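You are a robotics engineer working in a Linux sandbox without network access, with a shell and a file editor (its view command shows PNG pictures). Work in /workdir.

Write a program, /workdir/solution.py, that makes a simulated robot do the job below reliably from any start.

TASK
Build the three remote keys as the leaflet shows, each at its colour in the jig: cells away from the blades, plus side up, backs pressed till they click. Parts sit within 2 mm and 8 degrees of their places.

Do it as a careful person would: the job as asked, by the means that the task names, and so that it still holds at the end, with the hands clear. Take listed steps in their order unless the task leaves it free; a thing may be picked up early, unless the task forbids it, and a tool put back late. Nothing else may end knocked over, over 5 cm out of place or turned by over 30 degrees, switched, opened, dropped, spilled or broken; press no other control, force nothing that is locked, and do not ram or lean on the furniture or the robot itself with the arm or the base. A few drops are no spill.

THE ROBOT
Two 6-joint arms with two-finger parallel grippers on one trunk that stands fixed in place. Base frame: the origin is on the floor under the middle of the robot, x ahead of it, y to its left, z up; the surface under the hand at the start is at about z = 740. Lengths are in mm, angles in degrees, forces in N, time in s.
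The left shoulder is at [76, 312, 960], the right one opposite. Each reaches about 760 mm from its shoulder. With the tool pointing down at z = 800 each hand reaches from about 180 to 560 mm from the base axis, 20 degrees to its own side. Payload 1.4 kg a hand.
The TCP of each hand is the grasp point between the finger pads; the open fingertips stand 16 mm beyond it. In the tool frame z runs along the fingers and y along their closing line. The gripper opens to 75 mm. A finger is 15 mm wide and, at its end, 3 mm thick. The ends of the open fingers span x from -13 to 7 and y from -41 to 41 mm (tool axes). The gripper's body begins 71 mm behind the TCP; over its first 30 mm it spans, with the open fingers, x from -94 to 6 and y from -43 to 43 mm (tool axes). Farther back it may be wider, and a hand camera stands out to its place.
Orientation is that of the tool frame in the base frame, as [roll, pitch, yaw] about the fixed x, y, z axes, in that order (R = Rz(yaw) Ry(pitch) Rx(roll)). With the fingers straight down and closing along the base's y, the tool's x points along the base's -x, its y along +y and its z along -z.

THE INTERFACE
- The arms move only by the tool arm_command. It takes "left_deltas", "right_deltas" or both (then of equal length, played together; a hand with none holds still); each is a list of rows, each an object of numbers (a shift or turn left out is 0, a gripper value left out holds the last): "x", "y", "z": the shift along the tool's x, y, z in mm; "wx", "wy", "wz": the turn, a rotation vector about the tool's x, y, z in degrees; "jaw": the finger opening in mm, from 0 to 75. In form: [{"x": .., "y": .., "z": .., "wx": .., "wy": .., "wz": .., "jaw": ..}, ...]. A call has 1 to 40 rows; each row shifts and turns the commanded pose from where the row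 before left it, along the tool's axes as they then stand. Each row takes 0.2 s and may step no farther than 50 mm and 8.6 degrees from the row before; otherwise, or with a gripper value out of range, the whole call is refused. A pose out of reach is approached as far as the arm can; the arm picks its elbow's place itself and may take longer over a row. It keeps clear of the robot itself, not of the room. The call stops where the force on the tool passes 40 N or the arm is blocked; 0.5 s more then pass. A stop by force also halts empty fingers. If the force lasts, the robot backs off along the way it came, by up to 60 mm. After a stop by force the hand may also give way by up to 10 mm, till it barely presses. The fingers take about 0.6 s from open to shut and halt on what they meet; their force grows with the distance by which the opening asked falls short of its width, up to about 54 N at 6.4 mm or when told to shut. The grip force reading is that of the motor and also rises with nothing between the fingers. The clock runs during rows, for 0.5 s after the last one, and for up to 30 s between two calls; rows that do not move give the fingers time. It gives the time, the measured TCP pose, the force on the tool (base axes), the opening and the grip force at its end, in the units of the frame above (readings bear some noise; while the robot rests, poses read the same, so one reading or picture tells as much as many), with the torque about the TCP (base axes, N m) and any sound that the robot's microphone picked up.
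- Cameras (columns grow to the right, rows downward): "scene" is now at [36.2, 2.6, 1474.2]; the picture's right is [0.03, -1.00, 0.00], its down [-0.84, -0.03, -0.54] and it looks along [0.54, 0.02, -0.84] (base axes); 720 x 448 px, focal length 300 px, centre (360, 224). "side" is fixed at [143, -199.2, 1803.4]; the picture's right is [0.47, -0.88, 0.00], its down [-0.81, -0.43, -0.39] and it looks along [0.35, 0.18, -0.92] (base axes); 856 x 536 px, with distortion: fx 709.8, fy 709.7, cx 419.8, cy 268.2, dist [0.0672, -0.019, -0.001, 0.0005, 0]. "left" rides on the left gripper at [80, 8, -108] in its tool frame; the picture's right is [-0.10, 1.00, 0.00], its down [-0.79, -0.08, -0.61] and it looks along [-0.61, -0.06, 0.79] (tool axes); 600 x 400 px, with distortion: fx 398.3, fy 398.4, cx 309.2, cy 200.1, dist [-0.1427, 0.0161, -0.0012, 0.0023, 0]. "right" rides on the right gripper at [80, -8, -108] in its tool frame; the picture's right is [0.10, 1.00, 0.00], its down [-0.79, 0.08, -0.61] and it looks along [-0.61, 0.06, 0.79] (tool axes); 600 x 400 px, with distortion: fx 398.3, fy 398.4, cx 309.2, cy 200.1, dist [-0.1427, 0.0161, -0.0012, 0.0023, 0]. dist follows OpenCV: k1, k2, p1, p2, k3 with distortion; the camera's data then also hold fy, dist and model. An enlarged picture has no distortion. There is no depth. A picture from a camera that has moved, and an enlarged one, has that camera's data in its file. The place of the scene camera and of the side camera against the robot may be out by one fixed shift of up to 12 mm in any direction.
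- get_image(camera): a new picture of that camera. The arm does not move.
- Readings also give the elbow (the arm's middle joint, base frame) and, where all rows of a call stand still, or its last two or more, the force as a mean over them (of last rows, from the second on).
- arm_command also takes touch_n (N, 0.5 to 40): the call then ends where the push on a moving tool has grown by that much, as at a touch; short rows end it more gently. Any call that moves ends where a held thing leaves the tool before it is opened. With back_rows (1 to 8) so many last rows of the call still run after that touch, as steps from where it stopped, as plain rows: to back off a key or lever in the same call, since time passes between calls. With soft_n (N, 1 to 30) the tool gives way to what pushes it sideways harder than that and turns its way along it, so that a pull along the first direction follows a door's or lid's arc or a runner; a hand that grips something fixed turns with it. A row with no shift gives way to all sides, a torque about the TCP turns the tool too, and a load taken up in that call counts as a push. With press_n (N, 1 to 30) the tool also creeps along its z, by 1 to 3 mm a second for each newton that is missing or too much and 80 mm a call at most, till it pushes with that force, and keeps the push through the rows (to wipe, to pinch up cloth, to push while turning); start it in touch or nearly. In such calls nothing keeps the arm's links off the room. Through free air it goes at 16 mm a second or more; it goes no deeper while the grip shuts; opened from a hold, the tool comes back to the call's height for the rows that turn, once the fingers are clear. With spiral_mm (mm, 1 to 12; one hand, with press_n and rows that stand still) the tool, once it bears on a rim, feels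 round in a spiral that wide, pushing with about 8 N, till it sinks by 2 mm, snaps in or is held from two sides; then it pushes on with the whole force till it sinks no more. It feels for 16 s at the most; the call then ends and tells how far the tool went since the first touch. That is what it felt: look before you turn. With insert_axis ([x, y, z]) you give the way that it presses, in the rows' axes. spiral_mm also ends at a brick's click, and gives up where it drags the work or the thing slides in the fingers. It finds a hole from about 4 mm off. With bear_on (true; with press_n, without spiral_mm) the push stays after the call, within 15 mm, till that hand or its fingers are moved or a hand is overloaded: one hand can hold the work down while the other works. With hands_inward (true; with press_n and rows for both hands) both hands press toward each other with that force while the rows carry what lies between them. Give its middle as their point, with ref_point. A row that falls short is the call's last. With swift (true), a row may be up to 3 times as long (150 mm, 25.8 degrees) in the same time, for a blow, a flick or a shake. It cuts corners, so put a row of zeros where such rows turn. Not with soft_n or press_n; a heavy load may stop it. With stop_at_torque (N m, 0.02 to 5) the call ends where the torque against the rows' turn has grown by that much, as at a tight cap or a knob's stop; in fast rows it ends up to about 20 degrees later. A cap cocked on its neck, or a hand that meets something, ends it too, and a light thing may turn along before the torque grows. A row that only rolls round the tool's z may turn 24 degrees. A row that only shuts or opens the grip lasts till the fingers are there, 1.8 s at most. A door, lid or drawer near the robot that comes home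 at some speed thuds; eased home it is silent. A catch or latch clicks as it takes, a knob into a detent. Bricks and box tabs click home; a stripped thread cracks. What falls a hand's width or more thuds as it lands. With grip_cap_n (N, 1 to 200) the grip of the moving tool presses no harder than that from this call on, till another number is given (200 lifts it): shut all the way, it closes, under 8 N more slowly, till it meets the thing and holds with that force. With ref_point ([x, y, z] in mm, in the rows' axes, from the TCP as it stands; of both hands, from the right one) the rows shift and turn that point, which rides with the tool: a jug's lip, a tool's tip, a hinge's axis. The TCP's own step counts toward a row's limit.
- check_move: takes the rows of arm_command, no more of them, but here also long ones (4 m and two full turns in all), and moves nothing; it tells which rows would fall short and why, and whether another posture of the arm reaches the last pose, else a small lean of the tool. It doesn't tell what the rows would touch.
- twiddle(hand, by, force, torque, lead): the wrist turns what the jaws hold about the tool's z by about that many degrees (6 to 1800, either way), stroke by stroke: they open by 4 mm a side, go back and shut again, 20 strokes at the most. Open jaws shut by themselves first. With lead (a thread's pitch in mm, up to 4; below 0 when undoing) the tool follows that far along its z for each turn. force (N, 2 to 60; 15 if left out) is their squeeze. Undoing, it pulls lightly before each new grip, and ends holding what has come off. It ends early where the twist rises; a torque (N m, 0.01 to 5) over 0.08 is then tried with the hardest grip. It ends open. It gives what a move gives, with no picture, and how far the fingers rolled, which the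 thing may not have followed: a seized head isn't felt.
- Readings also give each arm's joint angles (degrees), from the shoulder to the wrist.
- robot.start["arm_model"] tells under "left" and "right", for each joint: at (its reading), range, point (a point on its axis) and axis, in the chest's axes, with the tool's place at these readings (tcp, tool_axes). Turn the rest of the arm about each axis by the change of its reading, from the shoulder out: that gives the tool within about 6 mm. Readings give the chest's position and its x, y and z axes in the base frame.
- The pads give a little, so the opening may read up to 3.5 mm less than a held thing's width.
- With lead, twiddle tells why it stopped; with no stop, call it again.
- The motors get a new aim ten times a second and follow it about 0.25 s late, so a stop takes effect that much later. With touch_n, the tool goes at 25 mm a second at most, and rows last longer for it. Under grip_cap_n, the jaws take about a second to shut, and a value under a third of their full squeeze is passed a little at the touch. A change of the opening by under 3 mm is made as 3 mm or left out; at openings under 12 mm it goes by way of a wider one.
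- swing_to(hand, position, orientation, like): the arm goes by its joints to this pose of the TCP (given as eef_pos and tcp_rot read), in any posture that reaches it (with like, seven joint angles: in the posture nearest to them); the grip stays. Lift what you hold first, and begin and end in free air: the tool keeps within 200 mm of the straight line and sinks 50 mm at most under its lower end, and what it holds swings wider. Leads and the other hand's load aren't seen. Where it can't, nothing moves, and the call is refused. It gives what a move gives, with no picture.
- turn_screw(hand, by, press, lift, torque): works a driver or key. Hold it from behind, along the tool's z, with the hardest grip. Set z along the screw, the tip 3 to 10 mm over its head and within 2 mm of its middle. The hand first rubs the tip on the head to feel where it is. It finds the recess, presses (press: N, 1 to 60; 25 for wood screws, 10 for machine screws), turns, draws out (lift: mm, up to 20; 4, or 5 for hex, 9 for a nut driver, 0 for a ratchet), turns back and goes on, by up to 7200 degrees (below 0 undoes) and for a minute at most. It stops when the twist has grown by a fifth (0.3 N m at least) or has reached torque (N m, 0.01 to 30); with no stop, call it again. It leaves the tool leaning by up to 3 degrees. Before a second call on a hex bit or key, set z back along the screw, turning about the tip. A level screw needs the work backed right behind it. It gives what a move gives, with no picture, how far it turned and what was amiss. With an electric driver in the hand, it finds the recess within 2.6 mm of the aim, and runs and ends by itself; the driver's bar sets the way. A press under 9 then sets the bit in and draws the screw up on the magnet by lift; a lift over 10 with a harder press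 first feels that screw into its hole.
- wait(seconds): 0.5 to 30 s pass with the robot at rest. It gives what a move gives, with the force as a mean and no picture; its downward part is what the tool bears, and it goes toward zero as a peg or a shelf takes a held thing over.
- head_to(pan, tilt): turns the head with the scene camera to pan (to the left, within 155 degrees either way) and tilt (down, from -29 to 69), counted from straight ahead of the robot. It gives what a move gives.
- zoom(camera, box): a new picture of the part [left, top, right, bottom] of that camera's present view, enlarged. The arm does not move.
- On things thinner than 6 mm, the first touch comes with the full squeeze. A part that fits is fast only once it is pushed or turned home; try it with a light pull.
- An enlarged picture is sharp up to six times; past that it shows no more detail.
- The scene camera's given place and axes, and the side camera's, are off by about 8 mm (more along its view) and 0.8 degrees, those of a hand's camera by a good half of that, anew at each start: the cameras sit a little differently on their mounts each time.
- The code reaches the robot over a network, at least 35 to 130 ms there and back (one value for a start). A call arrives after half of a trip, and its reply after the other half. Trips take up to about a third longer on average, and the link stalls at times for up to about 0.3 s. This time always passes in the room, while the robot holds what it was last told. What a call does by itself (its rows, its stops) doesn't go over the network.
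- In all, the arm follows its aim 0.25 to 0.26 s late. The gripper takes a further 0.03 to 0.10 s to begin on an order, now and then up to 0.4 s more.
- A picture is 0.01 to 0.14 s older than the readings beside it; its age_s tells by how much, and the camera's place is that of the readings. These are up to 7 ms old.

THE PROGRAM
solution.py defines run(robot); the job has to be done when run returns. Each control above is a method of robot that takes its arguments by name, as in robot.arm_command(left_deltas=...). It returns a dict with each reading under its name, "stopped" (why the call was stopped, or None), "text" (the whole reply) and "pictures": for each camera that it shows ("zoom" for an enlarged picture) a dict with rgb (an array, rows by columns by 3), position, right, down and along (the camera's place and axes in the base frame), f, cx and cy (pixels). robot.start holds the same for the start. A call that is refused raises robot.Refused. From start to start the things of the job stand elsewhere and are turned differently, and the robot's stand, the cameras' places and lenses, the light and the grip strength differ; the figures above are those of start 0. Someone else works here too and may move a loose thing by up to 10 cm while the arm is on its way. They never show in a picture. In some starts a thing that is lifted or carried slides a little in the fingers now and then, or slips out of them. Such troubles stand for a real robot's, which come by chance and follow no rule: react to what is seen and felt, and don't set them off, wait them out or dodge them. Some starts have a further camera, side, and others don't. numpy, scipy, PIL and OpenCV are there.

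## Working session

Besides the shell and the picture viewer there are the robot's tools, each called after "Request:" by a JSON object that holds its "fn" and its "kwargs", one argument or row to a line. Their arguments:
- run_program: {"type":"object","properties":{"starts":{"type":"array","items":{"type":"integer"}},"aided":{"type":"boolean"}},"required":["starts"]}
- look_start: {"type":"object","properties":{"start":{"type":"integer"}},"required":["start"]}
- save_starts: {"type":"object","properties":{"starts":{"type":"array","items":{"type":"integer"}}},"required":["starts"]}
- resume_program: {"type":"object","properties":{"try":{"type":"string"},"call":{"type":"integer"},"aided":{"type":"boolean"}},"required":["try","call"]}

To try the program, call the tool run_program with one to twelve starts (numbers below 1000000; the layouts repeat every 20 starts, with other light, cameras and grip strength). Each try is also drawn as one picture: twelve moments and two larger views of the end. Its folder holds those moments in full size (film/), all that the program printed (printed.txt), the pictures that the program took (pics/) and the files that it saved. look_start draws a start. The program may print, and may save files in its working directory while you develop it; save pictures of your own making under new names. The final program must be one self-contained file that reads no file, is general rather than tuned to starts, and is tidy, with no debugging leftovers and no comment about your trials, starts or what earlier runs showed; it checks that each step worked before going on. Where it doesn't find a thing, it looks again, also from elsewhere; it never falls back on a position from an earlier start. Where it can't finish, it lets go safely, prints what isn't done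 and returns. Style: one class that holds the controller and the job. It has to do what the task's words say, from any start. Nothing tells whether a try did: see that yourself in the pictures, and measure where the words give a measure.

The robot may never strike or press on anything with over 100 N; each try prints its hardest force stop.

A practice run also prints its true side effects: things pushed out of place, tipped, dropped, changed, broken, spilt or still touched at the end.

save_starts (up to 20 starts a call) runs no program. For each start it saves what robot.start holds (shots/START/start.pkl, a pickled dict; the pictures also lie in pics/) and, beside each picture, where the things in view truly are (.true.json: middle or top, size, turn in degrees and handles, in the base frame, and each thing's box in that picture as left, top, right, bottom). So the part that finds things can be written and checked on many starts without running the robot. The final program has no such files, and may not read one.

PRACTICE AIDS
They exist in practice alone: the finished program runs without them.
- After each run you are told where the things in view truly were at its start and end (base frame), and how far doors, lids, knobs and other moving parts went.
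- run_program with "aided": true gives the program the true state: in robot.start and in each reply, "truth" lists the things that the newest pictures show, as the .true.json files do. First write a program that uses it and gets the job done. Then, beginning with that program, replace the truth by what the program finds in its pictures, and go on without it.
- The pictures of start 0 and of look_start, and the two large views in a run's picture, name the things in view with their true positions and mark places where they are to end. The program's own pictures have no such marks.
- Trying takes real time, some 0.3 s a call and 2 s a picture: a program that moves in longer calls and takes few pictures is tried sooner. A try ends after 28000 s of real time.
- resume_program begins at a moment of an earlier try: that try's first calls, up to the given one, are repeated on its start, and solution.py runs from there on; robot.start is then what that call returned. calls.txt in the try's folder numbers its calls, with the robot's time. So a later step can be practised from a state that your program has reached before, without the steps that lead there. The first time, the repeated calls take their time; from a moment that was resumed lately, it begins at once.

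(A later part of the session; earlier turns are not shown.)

```bash
cd /workdir; cat src/b_models.py src/c_vision.py | cut -c1-140
```

```text
# ---------------------------------------------------------------- shapes
# A part's frame lies in the middle of its underside, with x toward the blade. A shape is a set of
# edge samples (point, tangent, colour step, visibility rule), a set of convex solids, its size (length,
# width, corner radius, height), some spots on its face that show its colour, and a spot to touch it at.

TABLE, TRAY_TOP, JIG_TOP, POST_TOP = 740.0, 746.0, 752.0, 755.0
NEST_PITCH, DOT_X, HOLDER_X, CELL_POST_X, POST_ROWS = 75.0, -52.0, -15.0, 65.8, (-64, 0, 64)
SHELL_FLOOR, SHELL_RIM, BOARD_TOP, HOLDER_RIM, CELL_TOP, BACK_LIP, BACK_TOP = 3.0, 8.0, 3.4, 7.0, 3.2, 1.8, 9.0
LEFT_POSTS = ((-45, 59.6, 19, 0), (CELL_POST_X, 11.7, 11.7, 5.85))  # x, length, width, corner radius
RIGHT_POSTS = ((-45, 53.4, 14, 0), (45, 53.4, 21.4, 0))
COLOURS = ("red", "white", "blue")
TINT = {"red": (1, -0.5, -0.5), "blue": (-0.7, -0.3, 1), "white": (1, 1, 1), "green": (-0.4, 1, -0.6),
        "gold": (0.9, 0.3, -0.6), "black": (-0.3, -1, -0.3), "holder": (0.6, -1, 0.4),
        "jig": (1, -0.2, -0.2), "tray": (0.3, -1, -1), "pad": (1, -0.5, 0.8)}
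ALWAYS, FAR_SIDE, NEAR_SIDE = 0, -1, 1


def edge(point, tangent, tint, rule=ALWAYS, either=False):
    """One sample. Its tint grows toward the left of the tangent, or either way."""
    return np.r_[point, tangent / norm(tangent), TINT[tint] / norm(TINT[tint]), rule, either]


def outline(length, width, radius, z, tint, at=(0, 0), rule=ALWAYS, hole=False, either=False, step=3.5):
    """Samples round a level rectangle with rounded corners."""
    samples = []
    for k, (a, b) in enumerate(((length, width), (width, length)) * 2):
        side = frame(*at, z, yaw=90 * k)
        straight, bends = int((b - 2 * radius) / step), int(np.ceil(1.57 * radius / step))
        spots = [frame(a / 2, (b - 2 * radius) * ((i + 0.5) / straight - 0.5)) for i in range(straight)]
        spots += [frame(a / 2 - radius, b / 2 - radius, yaw=90 * (i + 0.5) / bends) @ frame(radius)
                  for i in range(bends)]
        for spot in spots:
            spot = side @ spot
            samples.append(edge(spot[:3, 3], spot[:3, 1] * (-1 if hole else 1), tint, rule, either))
    return samples


def circle(radius, z, tint, **options):
    return outline(2 * radius, 2 * radius, radius, z, tint, **{"step": 2.5, **options})


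def prism(length, width, radius, bottom, top, at=(0, 0), yaw=0.0):
    """The ten bounding planes of an upright block with rounded corners."""
    angle = np.radians(np.arange(0, 360, 45))
    c, s = np.cos(angle), np.sin(angle)
    reach = (length / 2 - radius) * abs(c) + (width / 2 - radius) * abs(s) + radius
    planes = np.r_[np.c_[c, s, 0 * c, -reach], [[0, 0, 1, -top], [0, 0, -1, bottom]]]
    return planes @ inv(frame(*at, yaw=yaw))


def shape(edges, solids, size=None, face=(), touch=None):
    return SimpleNamespace(edges=np.array(edges), solids=np.array(solids), size=size,
                           face=[spot[:3] for spot in face], touch=touch)


def plate(length, width, thickness, tint, x=0.0):
    edges = outline(length, width, 0, -0.5, tint, (x, 0), FAR_SIDE, step=9)
    for a in (1, -1):
        for b in (1, -1):
            edges += circle(3.5, 1.1, "white", at=(x + a * (length / 2 - 6.4), b * (width / 2 - 6.4)), step=3)
    return edges, [prism(length, width, 0, -thickness, -0.5, (x, 0))]


def jig_shape(colours):
    edges, solids = plate(141, 235, JIG_TOP - TABLE, "jig", 7)
    for y, colour in zip((NEST_PITCH, 0, -NEST_PITCH), colours):
        edges += circle(8, 0, colour or "white", at=(DOT_X, y), either=not colour)
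        bars = [(15.4, 3.8, a * 26.3, b * 22.1) for a in (1, -1) for b in (1, -1)]
        bars += [(3.8, 15.2, 37.1, 16.3), (3.8, 15.2, 37.1, -16.3), (3.8, 47.9, -37.1, 0)]
        for length, width, a, b in bars:
            edges += outline(length, width, 0, 3.1, "white", (a, y + b), step=5)
            solids.append(prism(length, width, 0, 0, 3.1, (a, y + b)))
    return shape(edges, solids)


def tray_shape(posts):
    edges, solids = plate(189, 189, TRAY_TOP - TABLE, "tray")
    solids += [prism(length, width, radius, 0, POST_TOP - TRAY_TOP, (x, y))
               for x, length, width, radius in posts for y in POST_ROWS]
    return shape(edges, solids)


def shell_shape(colour):
    edges = (outline(68.2, 38.2, 7.4, SHELL_RIM, colour, rule=FAR_SIDE)
             + outline(68.2, 38.2, 7.4, 0.9, colour, rule=NEAR_SIDE)
             + outline(68.2, 38.2, 7.4, SHELL_RIM, "white", rule=NEAR_SIDE)
             + outline(61.9, 31.9, 4.3, SHELL_RIM, "white", hole=True)
             + outline(38.3, 8.2, 0, 5.2, "white", (54.9, 0), either=True, step=9))
    for x in (-16, 0, 16):
        edges += outline(10.5, 18.5, 0, SHELL_FLOOR, colour, (x, 0), hole=True, step=5)
    solids = [prism(68, 38, 7.4, 0.9, SHELL_FLOOR - 0.2), prism(40, 8, 0, 3, 5.2, (54, 0))]
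    for sign in (1, -1):
        solids += [prism(58, 3, 0, 1, SHELL_RIM, (0, 17.5 * sign)), prism(3, 28, 0, 1, SHELL_RIM, (32.5 * sign, 0))]
    return shape(edges, solids, (68, 38, 7.4, SHELL_RIM), outline(65, 35, 6, SHELL_RIM, colour), (8, 0, SHELL_FLOOR))


def board_shape():
    at = (HOLDER_X, 0)
    edges = (outline(60.6, 30.6, 4.4, BOARD_TOP, "green", rule=FAR_SIDE, step=4.5)
             + outline(60.6, 30.6, 4.4, 2.2, "green", rule=NEAR_SIDE, step=4.5)
             + outline(12, 10.9, 5.45, BOARD_TOP, "gold", (-14, 0), step=2)
             + outline(9, 3.2, 0, 4.7, "white", (9.2, 9.5), step=1.5)
             + outline(1.8, 21.7, 0, BOARD_TOP, "gold", (26, 0), step=1.8)
             + outline(10, 10, 0, 4.6, "holder", (16, 0), FAR_SIDE)
             + outline(10, 10, 0, BOARD_TOP, "holder", (16, 0), NEAR_SIDE))
    for radius, hole in ((12.4, False), (10.5, True)):
        edges += circle(radius, HOLDER_RIM, "holder", at=at, rule=FAR_SIDE, hole=hole, step=7)
        edges += circle(radius, BOARD_TOP, "holder", at=at, rule=NEAR_SIDE, hole=hole, step=7)
    solids = [prism(60.6, 30.6, 4.4, 2.2, BOARD_TOP)]
    for yaw in range(0, 360, 45):
        solids.append(prism(1.9, 8, 0, 2.2, HOLDER_RIM, (frame(*at, yaw=yaw) @ frame(11.4))[:2, 3], yaw))
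    face = outline(21, 26, 0, BOARD_TOP, "green", (13, 0))
    return shape(edges, solids, (60.6, 30.6, 4.4, HOLDER_RIM), face, (2, 0, BOARD_TOP))


def cell_shape(radius, dim=False):
    """A cell mirrors its surroundings: it is bright, but under the hand it may be dim."""
    edges = circle(radius, CELL_TOP, "white", step=1.6, either=dim)
    if dim:
        edges += circle(10, 0.2, "white", rule=NEAR_SIDE, either=True)
    face = circle(7, CELL_TOP, "white") + circle(3.5, CELL_TOP, "white")
    return shape(edges, [prism(19, 19, 9.5, 0, CELL_TOP)], (20, 20, 10, CELL_TOP), face, (0, 0, CELL_TOP))


def blade_shape():
    edges = outline(38.3, 8.2, 0, 5.2, "white", (54.9, 0), either=True, step=2)
    return shape(edges, [prism(68, 38, 7.4, 0.9, SHELL_RIM)])


def back_shape(colour):
    edges = (outline(68.2, 38.15, 7.4, BACK_TOP - 1, colour, rule=FAR_SIDE)
             + outline(68.2, 38.15, 7.4, BACK_LIP, colour, rule=NEAR_SIDE)
             + outline(68.2, 38.15, 7.4, BACK_TOP - 1, "white", rule=NEAR_SIDE, step=6)
             + outline(65.5, 35.45, 6.05, BACK_TOP, "white", rule=NEAR_SIDE, step=7))
    face = outline(50, 20, 0, BACK_TOP, colour)
    solids = [prism(68, 38, 7.4, BACK_LIP, BACK_TOP - 1)]
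    return shape(edges, solids, (68, 38, 7.4, BACK_TOP), face, (0, 0, BACK_TOP))


def shell_underside(colour):
    edges = (outline(68.2, 38.2, 7.4, SHELL_RIM - 0.5, colour, rule=FAR_SIDE)
             + outline(68.2, 38.2, 7.4, 0, colour, rule=NEAR_SIDE)
             + outline(38.3, 8.2, 0, 5.2, "white", (54.9, 0), either=True, step=5))
    for x in (-16, 0, 16):
        edges += outline(10.2, 18.2, 0, SHELL_RIM, colour, (x, 0), hole=True, step=2.5)
    solids = [prism(68, 38, 7.4, 0, SHELL_RIM - 0.9), prism(40, 8, 0, 3, 5.2, (54, 0))]
    return shape(edges, solids, (68, 38, 7.4, SHELL_RIM), outline(55, 28, 4, SHELL_RIM, colour), (8, 0, SHELL_RIM))


def board_underside():
    edges = (outline(60.6, 30.6, 4.4, HOLDER_RIM - 2.2, "green", rule=FAR_SIDE)
             + outline(60.6, 30.6, 4.4, HOLDER_RIM - BOARD_TOP, "green", rule=NEAR_SIDE))
    for x in (-22, 0, 22):
        edges += outline(6, 18, 0, HOLDER_RIM, "pad", (x, 0), FAR_SIDE, step=2.5)
        edges += outline(6, 18, 0, HOLDER_RIM - 2.2, "pad", (x, 0), NEAR_SIDE, step=5)
    face = outline(22, 24, 0, HOLDER_RIM - 2.2, "green")
    solids = [prism(60.6, 30.6, 4.4, HOLDER_RIM - BOARD_TOP, HOLDER_RIM - 2.2)]
    return shape(edges, solids, (60.6, 30.6, 4.4, HOLDER_RIM), face, (0, 0, HOLDER_RIM))


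def back_underside(colour):
    edges = (outline(68.2, 38.15, 7.4, BACK_TOP - BACK_LIP, colour, rule=FAR_SIDE)
             + outline(68.2, 38.15, 7.4, 1, colour, rule=NEAR_SIDE)
             + outline(68.2, 38.15, 7.4, BACK_TOP - BACK_LIP, "white", rule=NEAR_SIDE)
             + outline(58.4, 28.4, 2.6, BACK_TOP, "white", hole=True, step=2))
    solids = [prism(68, 38, 7.4, 1, BACK_TOP - BACK_LIP)]
    return shape(edges, solids, (68, 38, 7.4, BACK_TOP), outline(64, 34, 6, 7.2, colour), (0, 0, 2))


def key_shape(colour):
    """A shell with its back on."""
    top = SHELL_RIM - BACK_LIP + BACK_TOP
    edges = (outline(68.2, 38.15, 7.4, top - 1, colour, rule=FAR_SIDE)
             + outline(68.2, 38.2, 7.4, 0.9, colour, rule=NEAR_SIDE)
             + outline(38.3, 8.2, 0, 5.2, "white", (54.9, 0), either=True, step=6))
    solids = [prism(68, 38, 7.4, 0.9, top - 1), prism(40, 8, 0, 3, 5.2, (54, 0))]
    return shape(edges, solids, (68, 38, 7.4, top), outline(50, 20, 0, top, colour), (0, 0, top))


def hull(corners):
    """The bounding planes of some points, repeated to a common number."""
    return np.resize(np.unique(ConvexHull(corners).equations.round(6), axis=0), (10, 4))


FINGER_OUTLINE = np.array([[-30.3, 0.87, -12], [-17.35, 0, 2], [-5.2, 0.05, 16], [5.2, 0.1, 16],
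                           [5.8, 2.7, 16.2], [5.9, 7.53, -11.4], [6.3, 19.25, -40]])
FINGER_SECTIONS = ((16, -5.2, 2.7), (-11.4, -30, 7.6), (-66, -72, 31))  # z, rear x, thickness
FINGER_ROOM = ((16, -5, 2.7), (9, -12, 4), (0, -20, 5.5), (-10, -33, 8), (-24, -46, 13), (-40, -62, 19))
HAND_ROOM = ((120, -95, 28), (135, -115, 28), (-98, -56, 84))  # x, z and half width that the camera and the body need


def gripper_shape(opening):
    """Both fingers and the gripper's body, in the tool's frame."""
    edges, solids = [], [prism(104, 150, 0, -101, -61, (-42, 0))]
    for sign in (1, -1):
        for piece in (FINGER_SECTIONS[:2], FINGER_SECTIONS[1:]):
            solids.append(hull([(x, sign * (opening / 2 + y), z) for z, rear, thickness in piece
                                for x in (5.8, rear) for y in (0, thickness)]))
        line = (FINGER_OUTLINE + [0, opening / 2, 0]) * [1, sign, 1]
        for a, b in zip(line, line[1:]):
            edges += [edge(a + t * (b - a), (a - b) * sign, "black") for t in np.linspace(0.2, 0.8, 5)]
    return shape(edges, solids)


def depth_inside(thing, points):
    """How deep each point lies in the thing's solids; below 0 it is outside by about that much."""
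    local = np.c_[apply(inv(thing.pose), points), np.ones(len(points))]
    return -(thing.shape.solids @ local.T).max(1).min(0)


BLADE = blade_shape()
PLUS_UP, DIM_PLUS_UP = cell_shape(10), cell_shape(10, dim=True)
MINUS_UP, DIM_MINUS_UP = cell_shape(9.6), cell_shape(9.6, dim=True)


def dim_shape(part):
    return DIM_PLUS_UP if part.shape is PLUS_UP else DIM_MINUS_UP if part.shape is MINUS_UP else part.shape


# ---------------------------------------------------------------- fitting shapes to pictures

def camera_pose(picture):
    u, _, v = np.linalg.svd(np.array([picture["right"], picture["down"], picture["along"]]).T)
    pose = frame(*picture["position"])
    pose[:3, :3] = u @ v
    return pose


def make_view(picture, camera, gains):
    image = cv2.GaussianBlur(np.asarray(picture["rgb"], np.float32), (0, 0), 0.7) * np.float32(gains)
    return SimpleNamespace(image=image, camera=camera, gradients={}, dist=picture.get("dist"),
                           focal=np.float32([picture["f"], picture.get("fy", picture["f"])]),
                           centre=np.float32([picture["cx"], picture["cy"]]) - 0.5,
                           size=np.array(image.shape[1::-1]))


def project(view, points):
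    """Pixels of points that are given in the camera's frame."""
    flat = np.clip(points[..., :2] / np.maximum(points[..., 2:], 1), -1.3, 1.3)
    if view.dist is not None:
        k1, k2, p1, p2, k3 = view.dist
        x, y = flat[..., 0], flat[..., 1]
        r = x * x + y * y
        radial = 1 + r * (k1 + r * (k2 + r * k3))
        flat = np.stack([x * radial + 2 * p1 * x * y + p2 * (r + 2 * x * x),
                         y * radial + 2 * p2 * x * y + p1 * (r + 2 * y * y)], -1)
    return flat * view.focal + view.centre


def project_edges(view, pose, edges):
    """Pixels and outward normals of the samples, at a pose (or poses) in the camera's frame."""
    pixels = project(view, apply(pose, edges[:, :3]))
    along = project(view, apply(pose, edges[:, :3] + edges[:, 3:6])) - pixels
    along /= np.sqrt(along[..., :1] ** 2 + along[..., 1:] ** 2) + 1e-6
    return pixels, np.stack([-along[..., 1], along[..., 0]], -1)


def sample(view, pixels):
    pixels = pixels.astype(np.float32)
    return cv2.remap(view.image, pixels[..., 0], pixels[..., 1], cv2.INTER_LINEAR, borderMode=cv2.BORDER_REPLICATE)


def facing(edges, eye):
    """Which samples their rule lets be seen from the eye (or eyes), given in the shape's frame."""
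    ray = eye[..., None, :] - edges[:, :3]
    cosine = (ray[..., 0] * edges[:, 4] - ray[..., 1] * edges[:, 3]) / norm(ray, axis=-1)
    return (edges[:, 9] == ALWAYS) | (edges[:, 9] * (cosine - 0.05) > 0.05)


def openness(view, pose):
    """Cosine of the angle between a pose's z and the line to the camera."""
    ray = view.camera[:3, 3] - pose[..., :3, 3]
    return (ray * pose[..., :3, 2]).sum(-1) / norm(ray, axis=-1)


def hides(thing, eye, points, margin):
    """Which points the thing, grown by the margin, hides from the eye."""
    back = inv(thing.pose)
    a = (thing.shape.solids @ (back @ np.r_[eye, 1]) - margin)[..., None].astype(np.float32)
    b = (thing.shape.solids @ np.c_[apply(back, points), np.ones(len(points))].T - margin).astype(np.float32)
    t = a / np.where(a == b, np.float32(1e-6), a - b)
    enter, leave = np.where(a >= b, t, 0).max(1), np.where(a < b, t, 1).min(1)
    return (np.maximum(enter, 0) < np.minimum(leave, 1)).any(0)


def overlaps(view, point, things):
    """Whether a point falls on one of the things in the picture."""
    eye = view.camera[:3, 3]
    return any(hides(thing, eye, [2 * point - eye], 1)[0] for thing in things)


def seen_edges(view, thing, others):
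    """The samples of a thing that should show in the view."""
    eye, edges = view.camera[:3, 3], thing.shape.edges
    pixels = project(view, apply(inv(view.camera) @ thing.pose, edges[:, :3]))
    edges = edges[facing(edges, (inv(thing.pose) @ view.camera)[:3, 3])
                  & np.all((pixels > 3) & (pixels < view.size - 4), 1)]
    for other in others:
        if len(edges) and other is not thing:
            edges = edges[~hides(other, eye, apply(thing.pose, edges[:, :3]), 0.1)]
    return edges[~hides(thing, eye, apply(thing.pose, edges[:, :3]), -0.7)]


def colours_at(view, pose, points, others):
    """The colours of those points of a thing that are in sight."""
    points = apply(pose, np.array(points, float))
    for other in others:
        points = points[~hides(other, view.camera[:3, 3], points, 0.1)] if len(points) else points
    pixels = project(view, apply(inv(view.camera), points))
    pixels = pixels[np.all((pixels > 0) & (pixels < view.size - 1), 1)]
    return sample(view, pixels[None])[0] if len(pixels) else np.zeros((0, 3))


def has_colour(view, part, others):
    """Whether most of the part's face shows its colour. White is any grey; a steep cell mirrors any colour."""
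    red, green, blue = colours_at(view, part.pose, part.shape.face, others).T + 4
    hits = {"red": red > 1.4 * green, "blue": (blue > 1.35 * red) & (blue > 1.15 * green),
            "green": (green > 1.12 * red) & (green > 1.05 * blue),
            "white": np.max([red, green, blue], 0) < 1.25 * np.min([red, green, blue], 0)}[part.tint]
    return hits.sum() >= 0.55 * len(hits) or (part.kind == "cell" and slope(part.pose) > 25)


def stands_out(view, part, others):
    """Whether a white part or a cell is brighter than what is round it, unlike a patch of some grey thing."""
    ring = np.array(outline(*np.add(part.shape.size[:3], [10, 10, 5]), 3, "white"))[:, :3]
    face = colours_at(view, part.pose, part.shape.face, others).mean(1)
    ring = colours_at(view, part.pose, ring, []).mean(1)
    return min(len(face), len(ring)) > 3 and np.percentile(face, 65) > 1.12 * np.percentile(ring, 65)


def ink(view, cell):
    """How strongly thin dark strokes stand out on the cell's face."""
    x, y = np.meshgrid(*[np.arange(-10, 10, 0.1)] * 2)
    face = sample(view, project(view, apply(inv(view.camera) @ cell.pose, np.stack([x, y, 0 * x + CELL_TOP], -1))))
    face = np.where(np.hypot(x, y) < 8, cv2.GaussianBlur(face.mean(2), (0, 0), 2), 0)
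    plain = cv2.morphologyEx(face, cv2.MORPH_CLOSE, cv2.getStructuringElement(cv2.MORPH_ELLIPSE, (21, 21)))
    return np.percentile(((plain - face) / (plain + 20))[np.hypot(x, y) < 7], 95)


def edge_gaps(view, pixels, normals, edges, reach):
    """Way in pixels from each sample to the picture's best edge along its normal, and that edge's step."""
    ways = np.arange(-reach - 1, reach + 1.01, 0.5)
    line = pixels[:, None] + ways[:, None] * normals[:, None]
    along = (normals[:, ::-1] * [1, -1])[:, None]
    colours = np.mean([sample(view, line + k * along) for k in (-1.5, 0, 1.5)], 0)
    changes, ways = colours[:, :-2] - colours[:, 2:], ways[1:-1]
    steps = np.where(edges[:, 10:] > 0, norm(changes, axis=2) - 1, (changes * edges[:, None, 6:9]).sum(2))
    before, peak, after = steps[:, :-2], steps[:, 1:-1], steps[:, 2:]
    merit = np.where((peak >= before) & (peak >= after), np.sqrt(np.maximum(peak - 2, 0)), 0)
    merit *= np.exp(-0.7 * (ways[1:-1] / reach) ** 2)
    best = np.arange(len(pixels)), merit.argmax(1)
    bend = np.minimum(before[best] - 2 * peak[best] + after[best], -1e-6)
    gaps = ways[1:-1][best[1]] + 0.25 * np.clip((before[best] - after[best]) / bend, -1, 1)
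    return gaps, np.where(merit[best] > 0, peak[best], 0)


def agreement(view, thing, others, tolerance=0.8):
    """Share of the thing's samples that lie on an edge of the picture, and how many are in sight."""
    edges = seen_edges(view, thing, others)
    if len(edges) < 10:
        return 0.0, len(edges)
    gaps, steps = edge_gaps(view, *project_edges(view, inv(view.camera) @ thing.pose, edges), edges, 2)
    return float(np.mean(np.minimum(steps / 4, 1) / (1 + (gaps / tolerance) ** 4))), len(edges)


def refine(view, things, spreads, others, anchor=None, camera_spread=None, reaches=(6, 4, 3, 2, 2)):
    """Moves the things, and the camera about the anchor pose, onto the picture's edges.

    A spread is a square root of the covariance that is allowed. Returns the information that the
    picture gave about the anchor.
    """
    anchor = view.camera if anchor is None else anchor
    mount = inv(anchor) @ view.camera
    roots = [np.zeros((6, 6)) if camera_spread is None else camera_spread] + [np.diag(s) for s in spreads]
    starts, state = [thing.pose for thing in things], np.zeros((len(roots), 6))

    def rates(slopes, points, pose):
        local = slopes @ pose[:3, :3]
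        return np.c_[local, np.radians(np.cross(apply(inv(pose), points), local))]

    for turn, reach in enumerate(reaches):
        if turn in (0, 2):
            seen = [seen_edges(view, thing, others) for thing in things]
        rows, gaps, trust = [np.zeros((0, state.size))], [[]], [[]]
        for i, (thing, edges) in enumerate(zip(things, seen), 1):
            if len(edges):
                pose = inv(view.camera) @ thing.pose
                points, (pixels, normals) = apply(pose, edges[:, :3]), project_edges(view, pose, edges)
                slopes = np.stack([((project(view, points + 0.1 * e) - pixels) * normals).sum(1) / 0.1
                                   for e in np.eye(3)], 1)
                block = np.zeros((len(edges), state.size))
                block[:, :6] = -rates(slopes, points, inv(mount)) @ roots[0]
                block[:, 6 * i:6 * i + 6] = rates(slopes, points, pose) @ roots[i]
                gap, step = edge_gaps(view, pixels, normals, edges, reach)
                rows.append(block)
                gaps.append(gap)
                trust.append(np.minimum(step / 10, 1))
        rows, gaps, trust = np.concatenate(rows), np.concatenate(gaps), np.concatenate(trust)
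        change = np.zeros(state.size)
        for scale in (0.6 * reach, 0.35 * reach, 0.2 * reach):
            weighted = rows.T * (trust / (1 + ((gaps - rows @ change) / scale) ** 2))
            normal = weighted @ rows + np.eye(state.size)
            change = np.linalg.solve(normal, weighted @ gaps - state.ravel())
        state += change.reshape(-1, 6)
        view.camera = anchor @ twist(roots[0] @ state[0]) @ mount
        for thing, start, root, value in zip(things, starts, roots[1:], state[1:]):
            thing.pose = start @ twist(root @ value)
    unit = np.linalg.pinv(roots[0])
    return unit.T @ (inv(inv(normal)[:6, :6]) - np.eye(6)) @ unit


def is_gone(view, part, things):
    """Whether the part's place is in sight, and the part is not there."""
    trial, others = SimpleNamespace(**vars(part)), [thing for thing in things if thing is not part]
    refine(view, [trial], [FLAT], others)
    share, count = agreement(view, trial, others)
    return count > 10 + 0.08 * len(part.shape.edges) and (share < 0.4 or not has_colour(view, trial, others))


def is_lookalike(view, back, others):
    """Whether what has a back's outline shows the details of a shell, or of the back's other face."""
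    for form in [shell_shape(back.tint), shell_underside(back.tint), back.faces[1]]:
        rival = SimpleNamespace(shape=form, pose=back.pose)
        refine(view, [rival], [FREE], others)
        if form is not back.shape and agreement(view, rival, others)[0] > 0.75:
            return True
    return False


def blade_vote(view, shell, others):
    """Above 0 where the picture shows the blade at the shell's front end, below 0 where at its rear end."""
    ends = [agreement(view, SimpleNamespace(shape=BLADE, pose=shell.pose @ frame(yaw=yaw)), others, 1.5)
            for yaw in (0, 180)]
    return np.subtract(*[(share - 0.5) * count * (share > 0) for share, count in ends])


def gradient_map(view, level):
    """Colour gradients of the picture, made smaller by the given factor."""
    if level not in view.gradients:
        image = cv2.resize(view.image, None, fx=1 / level, fy=1 / level, interpolation=cv2.INTER_AREA)
        image = cv2.GaussianBlur(image, (0, 0), 1.0)
        pair = np.stack([cv2.Sobel(image, -1, 1, 0), cv2.Sobel(image, -1, 0, 1)], 2) / 8
        view.gradients[level] = np.pad(pair, ((1, 1), (1, 1), (0, 0), (0, 0)))
    return view.gradients[level]


def best_guesses(view, edges, poses, level, count, samples=60):
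    """Indices of the few different poses (in the camera's frame) at which the edges match best."""
    edges = edges[np.unique(np.linspace(0, len(edges) - 1, samples).astype(int))].astype(np.float32)
    gradients, scores = gradient_map(view, level), []
    for batch in np.array_split(poses.astype(np.float32), len(poses) // 1000 + 1):
        pixels, normals = project_edges(view, batch, edges)
        cells = np.clip((pixels + 0.5) / level + 1, 0, np.array(gradients.shape[1::-1]) - 1).astype(int)
        rise = np.einsum("nmdc,mc->nmd", gradients[cells[..., 1], cells[..., 0]], edges[:, 6:9])
        match = -(rise * normals).sum(2) / np.sqrt((rise ** 2).sum(2) + 4)
        match = np.where(edges[:, 10] > 0, abs(match), np.maximum(match, -0.5)) ** 3
        shown = facing(edges, inv(batch)[:, :3, 3])
        scores.append((match * shown).sum(1) / np.maximum(shown.sum(1), 1))
    order = np.argsort(-np.concatenate(scores))[:40 * count]
    pixels, chosen = project(view, apply(poses[order], edges[:, :3])), []
    for i in range(len(order)):
        if len(chosen) < count and all(abs(pixels[i] - pixels[k]).max() > 2 * level for k in chosen):
            chosen.append(i)
    return order[chosen]


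def match(view, thing, others, poses, spread, level, count=5, merit=None):
    """Puts the thing at the best fit that begins at one of the poses, and returns its agreement."""
    results = []
    for i in best_guesses(view, thing.shape.edges, inv(view.camera) @ poses, level, count):
        thing.pose = poses[i]
        refine(view, [thing], [spread], others, reaches=(3 * level, 2 * level, level + 2, 3, 2, 2))
        share = agreement(view, thing, others)[0]
        results.append((share + (merit(thing) if merit else 0), share, thing.pose))
    _, share, thing.pose = max(results, key=lambda result: result[0])
    return share


def blobs(view, tint, size, count, region, z):
    """Places in a region, at height z, where a patch of about that size stands out most by the tint."""
    x, y = np.meshgrid(np.arange(240, 840, 2.0), np.arange(-720, 620, 2.0))
    points = np.stack([x, y, 0 * x + z], -1)
    pixels = project(view, apply(inv(view.camera), points))
    inside = (np.all((pixels > 0) & (pixels < view.size - 1), -1) & region(points)).astype(np.float32)
    values = sample(view, pixels) @ np.float32(TINT[tint] / norm(TINT[tint]))

    def mean(width):
        return cv2.GaussianBlur(values * inside, (0, 0), width) / (cv2.GaussianBlur(inside, (0, 0), width) + 1e-6)

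    contrast = (mean(size / 6) - mean(size / 2.5)) * inside
    peaks = (contrast == cv2.dilate(contrast, np.ones((9, 9)))) & (contrast > 2)
    return points[peaks][np.argsort(-contrast[peaks])[:count]]
```

```bash
cd /workdir; cat src/d_see.py | cut -c1-160; cat dev/final.py
```

```text
# ---------------------------------------------------------------- the controller and the job

FIXED = np.zeros(6)
FLAT = np.array([2, 2, 0.05, 0.05, 0.05, 3])
FREE = np.array([4, 4, 4, 10, 10, 8])
LEANING = np.array([0.7, 0.7, 0.3, 2, 2, 0.01])
SEEN = np.array([2, 2, 0.8, 2, 2, 3])
SEATED = np.array([0.8, 0.8, 0, 0, 0, 1.2])
ASKEW = np.array([2.5, 2.5, 1.2, 6, 6, 3])
HELD = np.array([1, 1, 1, 3, 3, 3])
GOOD_MATCH = 0.6
TIP, CAMERA = np.array([0, 0, 16, 1]), np.array([80, 0, -108, 1])  # in the tool's frame
BIAS_SIZES = np.r_[0.7, 1, 1, 2, 2, 2,  # zero points of the joints
                   12, 12, 3, 0.3, 0.3, 1,  # the head camera's idea of the room
                   3, 3, 3, 2, 2, 2,  # the wrist
                   1, 1, 1, 0.4, 0.4, 0.4,  # play, which changes as the arm moves
                   1, 1, 1]  # sag of the three pitching joints
JOINT_STIFFNESS = np.array([80, 80, 80, 10, 10, 10])  # N m / rad
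JOINT_LAG = np.array([[-0.28, -1.4, -0.3, -0.65, -0.48, -0.38],  # by how much a joint stops short, either way
                      [0.3, 0.75, 0.5, 0.34, 0.5, 0.33]])
JOINT_STEP = np.array([0.06, 0.5, 0.3, 0.25, 0.4, 0.3])  # the least that a joint slips
JOINT_PLAY = np.array([0.11, 0.03, 0.01, 0.03, 0.06, 0.03])  # half of the backlash
JOINT_FLEX = np.array([0.04, 0.05, 0.03, 0.03, 0.05, 0.01])  # share of the motor's lead by which a link yields
CARRY_HEIGHT = 795.0
PATIENCE = 8  # how often a step may fail
ORDER = ("shell", "board", "cell", "back")
TURNING_TILT = -29  # of the hand, as it takes a part to turn it over
FITTING_TILTS = {"shell": 48, "board": 48, "cell": 48, "back": 33}  # the most, as it puts a part into its seat
MOUTH = 3.0  # height over its seat at which a part meets the rim
LEEWAY = {"shell": 1.8, "board": 1.4, "cell": 2.0}  # how far off its seat's middle a part may be seen
RELEASE_GAPS = {"shell": 12, "board": 2, "cell": 3, "back": 12}
GRIPS = {  # x, top, depth and width of what is gripped, the turns of the hand, and whether the part can be fitted so
    "shell": [(3, SHELL_RIM, 5.0, 38, (0, 180), True), (46, 5.2, 3.5, 8.2, (0, 180), False)],
    "board": [(HOLDER_X, HOLDER_RIM, 2.9, 24.8, (*range(54, 127, 9), *range(234, 307, 9)), True),
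              (HOLDER_X, HOLDER_RIM, 2.9, 24.8, (*range(-40, 41, 20), *range(140, 221, 20)), False)],
    "overturned board": [(0, 4.8, 3.6, 30.6, (0, 180), True), (0, 4.8, 2.2, 60.6, (90, 270), False)],
    "cell": [(0, CELL_TOP, 3.0, 20, range(0, 360, 10), True)],
    "back": [(0, BACK_TOP - 1, 4.5, 38, (0, 180), True), (0, BACK_TOP - 1, 4.5, 68, (90, 270), True)]}


def above(tool, height=CARRY_HEIGHT):
    """The pose drawn up and back till the fingertips are at that height."""
    way = [0, 0, 0.4] - tool[:3, 2]
    return frame(*way * max(height - (tool @ TIP)[2], 0) / way[2]) @ tool


def fingertips(tool, opening):
    """The corners of the fingers' ends."""
    return apply(tool, np.array([(x, y * opening / 2, TIP[2]) for x in (-5.2, 5.2) for y in (-1, 1)]))


def new_part(kind, tint, *faces):
    """A part, with the shapes that it shows when it lies the right way up and upside down."""
    return SimpleNamespace(kind=kind, tint=tint, faces=faces, shape=faces[0], pose=None, spread=FREE, last=None)


def overturned(part):
    return part.shape is part.faces[1]


def top_of(part):
    return (part.pose @ [0, 0, part.shape.size[3], 1])[:3]


def rim_of(part, z=0.0):
    return np.array(outline(*part.shape.size[:3], z, "white"))[:, :3]


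def lowest(arm, tool):
    """Height of the lowest point of the fingers and of the part that they hold."""
    return np.vstack([apply(tool @ arm.hold, rim_of(arm.part)), fingertips(tool, arm.width)])[:, 2].min()


class KeyBuilder:
    def __init__(self, robot):
        self.robot, self.reading = robot, robot.start
        self.rng = np.random.default_rng(0)
        self.head = self.jig = None
        self.fixtures, self.nests, self.phantoms, self.misses = [], {}, [], []
        self.clicked, self.hardest_push = False, 23
        self.built, self.closed = {colour: {} for colour in COLOURS}, set()
        self.gains = dict.fromkeys(("scene", *MIRROR), 1.0)
        self.parts = ([new_part("shell", c, shell_shape(c), shell_underside(c)) for c in COLOURS]
                      + [new_part("board", "green", board_shape(), board_underside()) for _ in COLOURS]
                      + [new_part("back", c, back_shape(c), back_underside(c)) for c in COLOURS]
                      + [new_part("cell", "white", PLUS_UP, MINUS_UP) for _ in COLOURS])
        self.arms = {hand: self.new_arm(hand) for hand in MIRROR}

    # ------------------------------------------------------------ finding things

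    def things(self):
        return self.fixtures + [part for part in self.parts if part.pose is not None]

    def head_view(self):
        """The whole work top, put together from eight enlarged pictures of the head camera."""
        whole = self.robot.get_image(camera="scene")["pictures"]["scene"]
        height, width = whole["rgb"].shape[:2]
        w, h = np.array([width, height]) * whole["f"] / 1800
        rows = []
        for j in (-1, 0):
            rows.append([])
            for i in (-2, -1, 0, 1):
                left, top = whole["cx"] + i * w, whole["cy"] + j * h
                box = [float(side) for side in (left, top, left + w, top + h)]
                tile = self.robot.zoom(camera="scene", box=box)["pictures"]["zoom"]
                k = 1800 / tile["f"]
                warp = np.array([[k, 0, -i * width - k * tile["cx"]], [0, k, -j * height - k * tile["cy"]]])
                rows[-1].append(cv2.warpAffine(np.float32(tile["rgb"]), warp, (width, height),
                                               borderMode=cv2.BORDER_REPLICATE))
        picture = {"rgb": np.vstack([np.hstack(row) for row in rows]), "f": 1800, "cx": 2 * width, "cy": height}
        return make_view(picture, camera_pose(tile) if self.head is None else self.head, self.gains["scene"])

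    def find_fixture(self, view, form, centre, spans):
        """Searches for a fixture round a pose, within one span of x, y and yaw after the other."""
        best, found = 0.5, None
        for x, y, yaw in spans:
            if best < 0.75:
                fixture, span = SimpleNamespace(shape=form, pose=None, spread=FIXED), np.array([x, y, 0, 0, 0, yaw])
                poses = centre @ twist(self.rng.uniform(-span, span, (180 * x, 6)))
                poses = poses[best_guesses(view, form.edges[:100], inv(view.camera) @ poses, 12, 8)]
                poses = np.resize(poses, (4000, 4, 4)) @ twist(self.rng.normal(size=(4000, 6)) * [5, 5, 0, 0, 0, 2])
                share = match(view, fixture, [], poses, np.array([10, 10, 12, 1, 1, 4]), 5, 4)
                if share > best:
                    best, found = share, fixture
        return found

    def find_fixtures(self, view):
        """Finds the jig and the trays, reads the nests' colours, and trues the head camera up on them."""
        jig = self.find_fixture(view, jig_shape([None] * 3), frame(520, 0, JIG_TOP), [(160, 260, 16)] * 3)
        if jig is None:
            return False
        self.fixtures = [jig] + [self.find_fixture(view, tray_shape(posts), jig.pose @ frame(25, y, TRAY_TOP - JIG_TOP),
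                                                   [(15, 15, 2), (60, 60, 8), (160, 120, 16)])
                                 for posts, y in ((LEFT_POSTS, 245), (RIGHT_POSTS, -245))]
        if None in self.fixtures:
            return False
        corners = np.array([[x, y, 0] for x in (-80, 80) for y in (-80, 80)])
        ground = np.vstack([apply(f.pose, corners + [0, 0, TABLE - z])
                            for f, z in zip(self.fixtures, (JIG_TOP, TRAY_TOP, TRAY_TOP))])
        centre = ground.mean(0)
        rise = np.degrees(np.linalg.lstsq((ground - centre)[:, :2], (ground - centre)[:, 2], rcond=None)[0])
        level = frame(*centre[:2], TABLE, roll=-rise[1], pitch=rise[0]) @ frame(*-centre)
        view.camera = level @ view.camera
        for fixture, z in zip(self.fixtures, (JIG_TOP, TRAY_TOP, TRAY_TOP)):
            fixture.pose = frame(*(level @ fixture.pose)[:2, 3], z, yaw=heading(fixture.pose))
        self.jig = jig
        self.balance("scene", view, [])
        rows = (NEST_PITCH, 0, -NEST_PITCH)
        dots = apply(inv(view.camera) @ self.jig.pose, np.array([[DOT_X, y, 0] for y in rows]))
        blueness = sample(view, project(view, dots)[None])[0] @ [-1, 0, 1]
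        colours = [COLOURS[rank] for rank in np.argsort(np.argsort(blueness))]
        self.jig.shape = jig_shape(colours)
        refine(view, self.fixtures, [FLAT * [1, 1, 0, 0, 0, 1]] * 3, self.fixtures,
               camera_spread=np.diag([5, 5, 5, 0.5, 0.5, 0.1]))
        self.head = view.camera
        self.nests = {colour: self.jig.pose @ frame(y=y) for colour, y in zip(colours, rows)}
        return True

    def balance(self, camera, view, others):
        """Sets a camera's gains so that the jig looks a middle grey."""
        spots = [(x, y, 0) for x in range(-40, 70, 15) for y in range(-100, 101, 20)]
        grey = np.median(colours_at(view, self.jig.pose, spots, others), 0)
        gains = np.clip(130, 0.8 * grey.mean(), 1.4 * grey.mean()) / grey
        view.image, view.gradients = view.image * gains, {}
        self.gains[camera] = self.gains[camera] * gains

    def ground(self, x, y):
        """Height of the table, or of the fixture on it, at a place."""
        for z in (POST_TOP, JIG_TOP, TRAY_TOP):
            if any(depth_inside(fixture, np.array([[x, y, z - 1]]))[0] > 0 for fixture in self.fixtures):
                return z
        return TABLE

    def lay_flat(self, view, part, others, share):
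        """Takes the part as lying flat on the table or a fixture if the picture agrees with that."""
        eye, top, yaw = view.camera[:3, 3], top_of(part), heading(part.pose)
        best, part.spread = share - 0.08, FREE
        for level in (POST_TOP, JIG_TOP, TRAY_TOP, TABLE):
            z = level - (6 if (part.kind, level) == ("back", POST_TOP) and not overturned(part) else 0)
            x, y, _ = eye + (top - eye) * (z + part.shape.size[3] - eye[2]) / (top[2] - eye[2])
            spot = np.array([[x, y, level + 2.5]])
            if self.ground(x, y) == level and all(depth_inside(other, spot)[0] < 0 for other in others):
                for form in (PLUS_UP, MINUS_UP) if part.kind == "cell" else (part.shape,):
                    flat = SimpleNamespace(shape=form, pose=frame(x, y, z, yaw=yaw))
                    refine(view, [flat], [FLAT], others, reaches=(3, 2, 2))
                    flat_share = agreement(view, flat, others)[0]
                    if flat_share > best + 0.1 * (part.spread is FLAT):
                        best, part.shape, part.pose, part.spread = flat_share, form, flat.pose, FLAT
                if part.spread is FLAT:
                    return best
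        return share

    def guesses(self, view, part, centre, shift, n):
        """Poses in which the part might lie, with its top near the centre."""
        lean = self.rng.uniform(0, 1, n) ** 2 * (80 if part.kind == "cell" else 25)
        way = self.rng.uniform(0, 2 * np.pi, n)
        tops = centre + self.rng.normal(size=(n, 3)) * [shift, shift, 0]
        turns = np.outer(self.rng.uniform(-180, 180, n), np.eye(6)[5])
        poses = twist(np.c_[tops, lean * np.cos(way), lean * np.sin(way), 0 * way]) @ twist(turns)
        return poses[openness(view, poses) > 0.25] @ frame(z=-part.shape.size[3])

    def rivals(self, part):
        """The known parts of the same colour."""
        return [other for other in self.parts
                if other is not part and other.pose is not None and other.tint == part.tint]

    def on_jig(self, points):
        return np.all(abs(apply(inv(self.jig.pose), points) - [7, 0, 0]) < [68, 115, 50], -1)

    def lying_matches(self, view, part, others, near):
        """Fits the part where it was last, where its colour stands out, and in the nests."""
        small = part.kind == "cell"
        size, count = (20, 36) if small else (50, 12 if part.tint == "white" else 6)
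        spots = [] if part.last is None else [part.last]
        spots += [spot for spot in blobs(view, part.tint, size, count, lambda points: ~self.on_jig(points), POST_TOP)
                  if not overlaps(view, spot, self.rivals(part))]
        spots += list(blobs(view, part.tint, size, count, self.on_jig, JIG_TOP + part.shape.size[3] + 5))
        spots += [(nest @ [HOLDER_X * small, 0, SHELL_RIM, 1])[:3] for nest in self.nests.values()]
        faces = [part.shape] if small or part.last is None else part.faces
        for spot, face in product(filter(near, spots), faces):
            trial = SimpleNamespace(**{**vars(part), "shape": face})
            level = int(np.clip(view.focal[0] / norm(spot - view.camera[:3, 3]) * (1 if small else 2), 2, 5))
            poses = self.guesses(view, part, spot, 2.5 if small else 4, 1500 if small else 5000)
            share = match(view, trial, others, poses, FREE, level, 3, lambda thing: -slope(thing.pose) / 500)
            if part.kind in ("shell", "board") and share > 0.3:
                share = match(view, trial, others, trial.pose @ [frame(), frame(yaw=180)], FREE, 2, 2,
                              lambda thing: part.kind == "shell" and blade_vote(view, thing, others) / 200)
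            if share > 0.5 - 0.15 * small:
                share = self.lay_flat(view, trial, others, share)
                if small and trial.spread is FREE:
                    share -= 0.15 + min(slope(trial.pose), 90 if part.last is None else 25) / 200
                if part.tint != "white" or (share > 0.85 and not small) or stands_out(view, trial, others):
                    yield share, trial

    def leaning_matches(self, view, cell, others, near):
        """Fits a cell that leans on a post, on its tray's edge, or on a side of the jig, against which it is dim."""
        tray, ring = self.fixtures[1].pose, [frame(yaw=yaw) @ frame(5.85) for yaw in range(0, 360, 6)]
        walls = [(tray @ frame(CELL_POST_X, y) @ ring, POST_TOP - TRAY_TOP, 0.9, False) for y in POST_ROWS]
        for top, halves, weight, dim in ((self.jig.pose @ frame(7), (70.5, 117.5), 0.8, True),
                                         (tray, (94.5, 94.5), 0.75, False)):
            for k, (out, half) in enumerate((halves, halves[::-1]) * 2):
                side = top @ frame(z=TABLE - top[2, 3], yaw=90 * k)
                walls.append(([side @ frame(out, y) for y in np.arange(-half, half)], top[2, 3] - TABLE, weight, dim))
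        for feet, height, weight, dim in walls:
            leans = [frame(height / np.tan(lean), pitch=np.degrees(lean)) @ frame(-10)
                     for lean in np.arange(np.arcsin(height / 20), 1.15, 0.05)]
            poses = np.reshape([foot @ leans for foot in feet if near(foot[:3, 3])], (-1, 4, 4))
            poses = poses[openness(view, poses) > (0.45 if dim else 0.15)]
            if len(poses):
                trial = SimpleNamespace(shape=dim_shape(cell) if dim else cell.shape)
                share = weight * match(view, trial, others, poses, LEANING, 2, 4)
                yield share, SimpleNamespace(**{**vars(cell), "pose": trial.pose, "spread": LEANING})

    def suspicion(self, part):
        """By how much less a match counts: far from the work, or where an earlier one came to nothing."""
        top = top_of(part)
        gap = min(z - self.ground(x, y) for x, y, z in apply(part.pose, rim_of(part)[::4]))
        x, y, _, _ = inv(self.jig.pose) @ [*top, 1]
        far = 250 if part.kind == "back" else 200
        if abs(y) > 540 or x > far + 90 or gap > 25 or top[2] < self.ground(*top[:2]) - 7:
            return 1
        remote = x > far or abs(y) > 470 or (part.last is not None and norm(top - part.last) > 130)
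        return 0.1 * (remote + sum(kind == part.kind and norm(top - spot) < 5 for kind, spot in self.phantoms))

    def shows_through(self, view, trial, others):
        """Whether a board is plainly seen, though the match would hide it."""
        boards = [key["board"] for key in self.built.values() if "board" in key]
        return any(agreement(view, board, others)[0] > 0.7
                   and hides(trial, view.camera[:3, 3], apply(board.pose, board.shape.edges[:, :3]), 1).mean() > 0.5
                   for board in boards)

    def is_mistaken(self, view, trial, rivals, others):
        """Whether a match is mostly hidden, has the wrong looks, or is really that of a known part."""
        top = top_of(trial)
        level = top[2] + (3 if trial.kind == "cell" else -3)
        higher = [rival for rival in rivals if rival.kind != trial.kind and top_of(rival)[2] > level]
        return (overlaps(view, top, higher)
                or any(rival.kind == trial.kind and norm((top_of(rival) - top)[:2]) < 12 for rival in rivals)
                or agreement(view, trial, others)[1] < 0.25 * len(trial.shape.edges)
                or (trial.kind in ("shell", "back") and self.shows_through(view, trial, others))
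                or not has_colour(view, trial, others) or (trial.kind == "back" and is_lookalike(view, trial, others)))

    def find(self, view, part, others, reach=np.inf):
        """Searches the view for the part, within reach of where it was, and puts it at the best good match."""
        def near(spot):
            return part.last is None or norm(spot - part.last) < reach

        best, others = 0, [other for other in others if other is not part]
        leaning = self.leaning_matches(view, part, others, near) if part.kind == "cell" else ()
        for share, trial in chain(self.lying_matches(view, part, others, near), leaning):
            share -= self.suspicion(trial)
            if (share > max(best, 0.45 if trial.spread is LEANING else GOOD_MATCH)
                    and not self.is_mistaken(view, trial, self.rivals(part), others)):
                best, part.shape, part.pose, part.spread = share, trial.shape, trial.pose, trial.spread
                if best > (0.9 if part.kind == "cell" else 0.85):
                    break
        return best

    def track(self, view, part, close=False):
        """Fits the part where it was last seen, or searches round there. Tells whether it was found.

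        Close to the fingers their shadow spoils the picture, and the earlier pose counts for more.
        A steep part that is seen edge-on keeps its pose.
        """
        others = [other for other in view.others if other is not part]
        ways = [(dim_shape(part), part.spread / 12, 0.4), (part.shape, part.spread, 0.4),
                (dim_shape(part), part.spread, 0.55)]
        for form, spread, least in ways[not close:2 + (part.kind == "cell")]:
            trial = SimpleNamespace(**{**vars(part), "shape": form})
            refine(view, [trial], [spread], others)
            share = agreement(view, trial, others)[0]
            stayed = norm(offset(part.pose, trial.pose)) < 1.5
            if share > (least if stayed else 0.65) and (spread is not part.spread or has_colour(view, trial, others)):
                part.pose = trial.pose
                if part.spread is FREE:
                    self.lay_flat(view, part, others, share)
                if part.kind == "shell" and blade_vote(view, part, others) < -12:
                    part.pose = part.pose @ frame(yaw=180)
                break
        else:
            if slope(part.pose) < 25 or openness(view, part.pose) > 0.3:
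                self.lose(part)
                self.find(view, part, others, 30)
        part.spread = FLAT if part.spread is FLAT else SEEN
        return part.pose is not None

    def lose(self, part):
        """Forgets where a part is; a key that had it must be built anew from there."""
        part.last, part.pose = top_of(part), None
        for key in self.built.values():
            if key.get(part.kind) is part:
                for kind in ORDER[ORDER.index(part.kind):]:
                    key.pop(kind, None)

    def follow(self, view, key):
        """Keeps up with the parts of a key, which shift within their play."""
        shift = np.eye(4)
        for part in key.values():
            others = [other for other in view.others if other is not part]
            old, part.pose = part.pose, shift @ part.pose
            best = max(agreement(view, part, others)[0], 0.55)
            for start in (part.pose, old):
                trial = SimpleNamespace(shape=part.shape, pose=start)
                refine(view, [trial], [SEATED], others)
                share, count = agreement(view, trial, others)
                if count > 30 and share > best:
                    best, part.pose = share, trial.pose
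            shift = part.pose @ inv(old)

    def covered(self, view, part):
        """Whether a loose part lies over this one."""
        higher = [other for other in self.loose_parts()
                  if other.pose is not None and top_of(other)[2] > top_of(part)[2] + 1]
        return overlaps(view, top_of(part), higher)

    def survey(self):
        """Checks on all parts with the head camera, both arms being out of its way."""
        for arm in self.arms.values():
            self.park(arm)
        view = self.head_view()
        if self.jig is None and not self.find_fixtures(view):
            raise RuntimeError("the jig and the trays are not in sight")
        for parts in (self.loose_parts(), [part for key in self.built.values() for part in key.values()]):
            for part in sorted(parts, key=lambda part: -ORDER.index(part.kind)):
                if part.pose is not None and not self.covered(view, part) and is_gone(view, part, self.things()):
                    self.lose(part)
            for part in parts:
                if part.pose is None:
                    self.find(view, part, self.things())

# builds the clean solution.py
import glob,re
s=''.join(open(f).read() for f in sorted(glob.glob('/workdir/src/[a-z]_*.py')))
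s=''.join(l for l in s.splitlines(True) if not l.rstrip().endswith('#D'))
s=re.sub(r'\n*\n(# -{20,})',r'\n\n\n\1',s);s=re.sub(r'\n*\n(    # -{20,})',r'\n\n\1',s);s=re.sub(r'\n*\n(def |class )',r'\n\n\n\1',s)
compile(s,'s','exec');open('/workdir/solution.py','w').write(s)
for i,l in enumerate(s.split('\n'),1):
    if len(l)>120 or 'self.log' in l: print(i,len(l),l[:100])
print(s.count('\n'),'lines')
```

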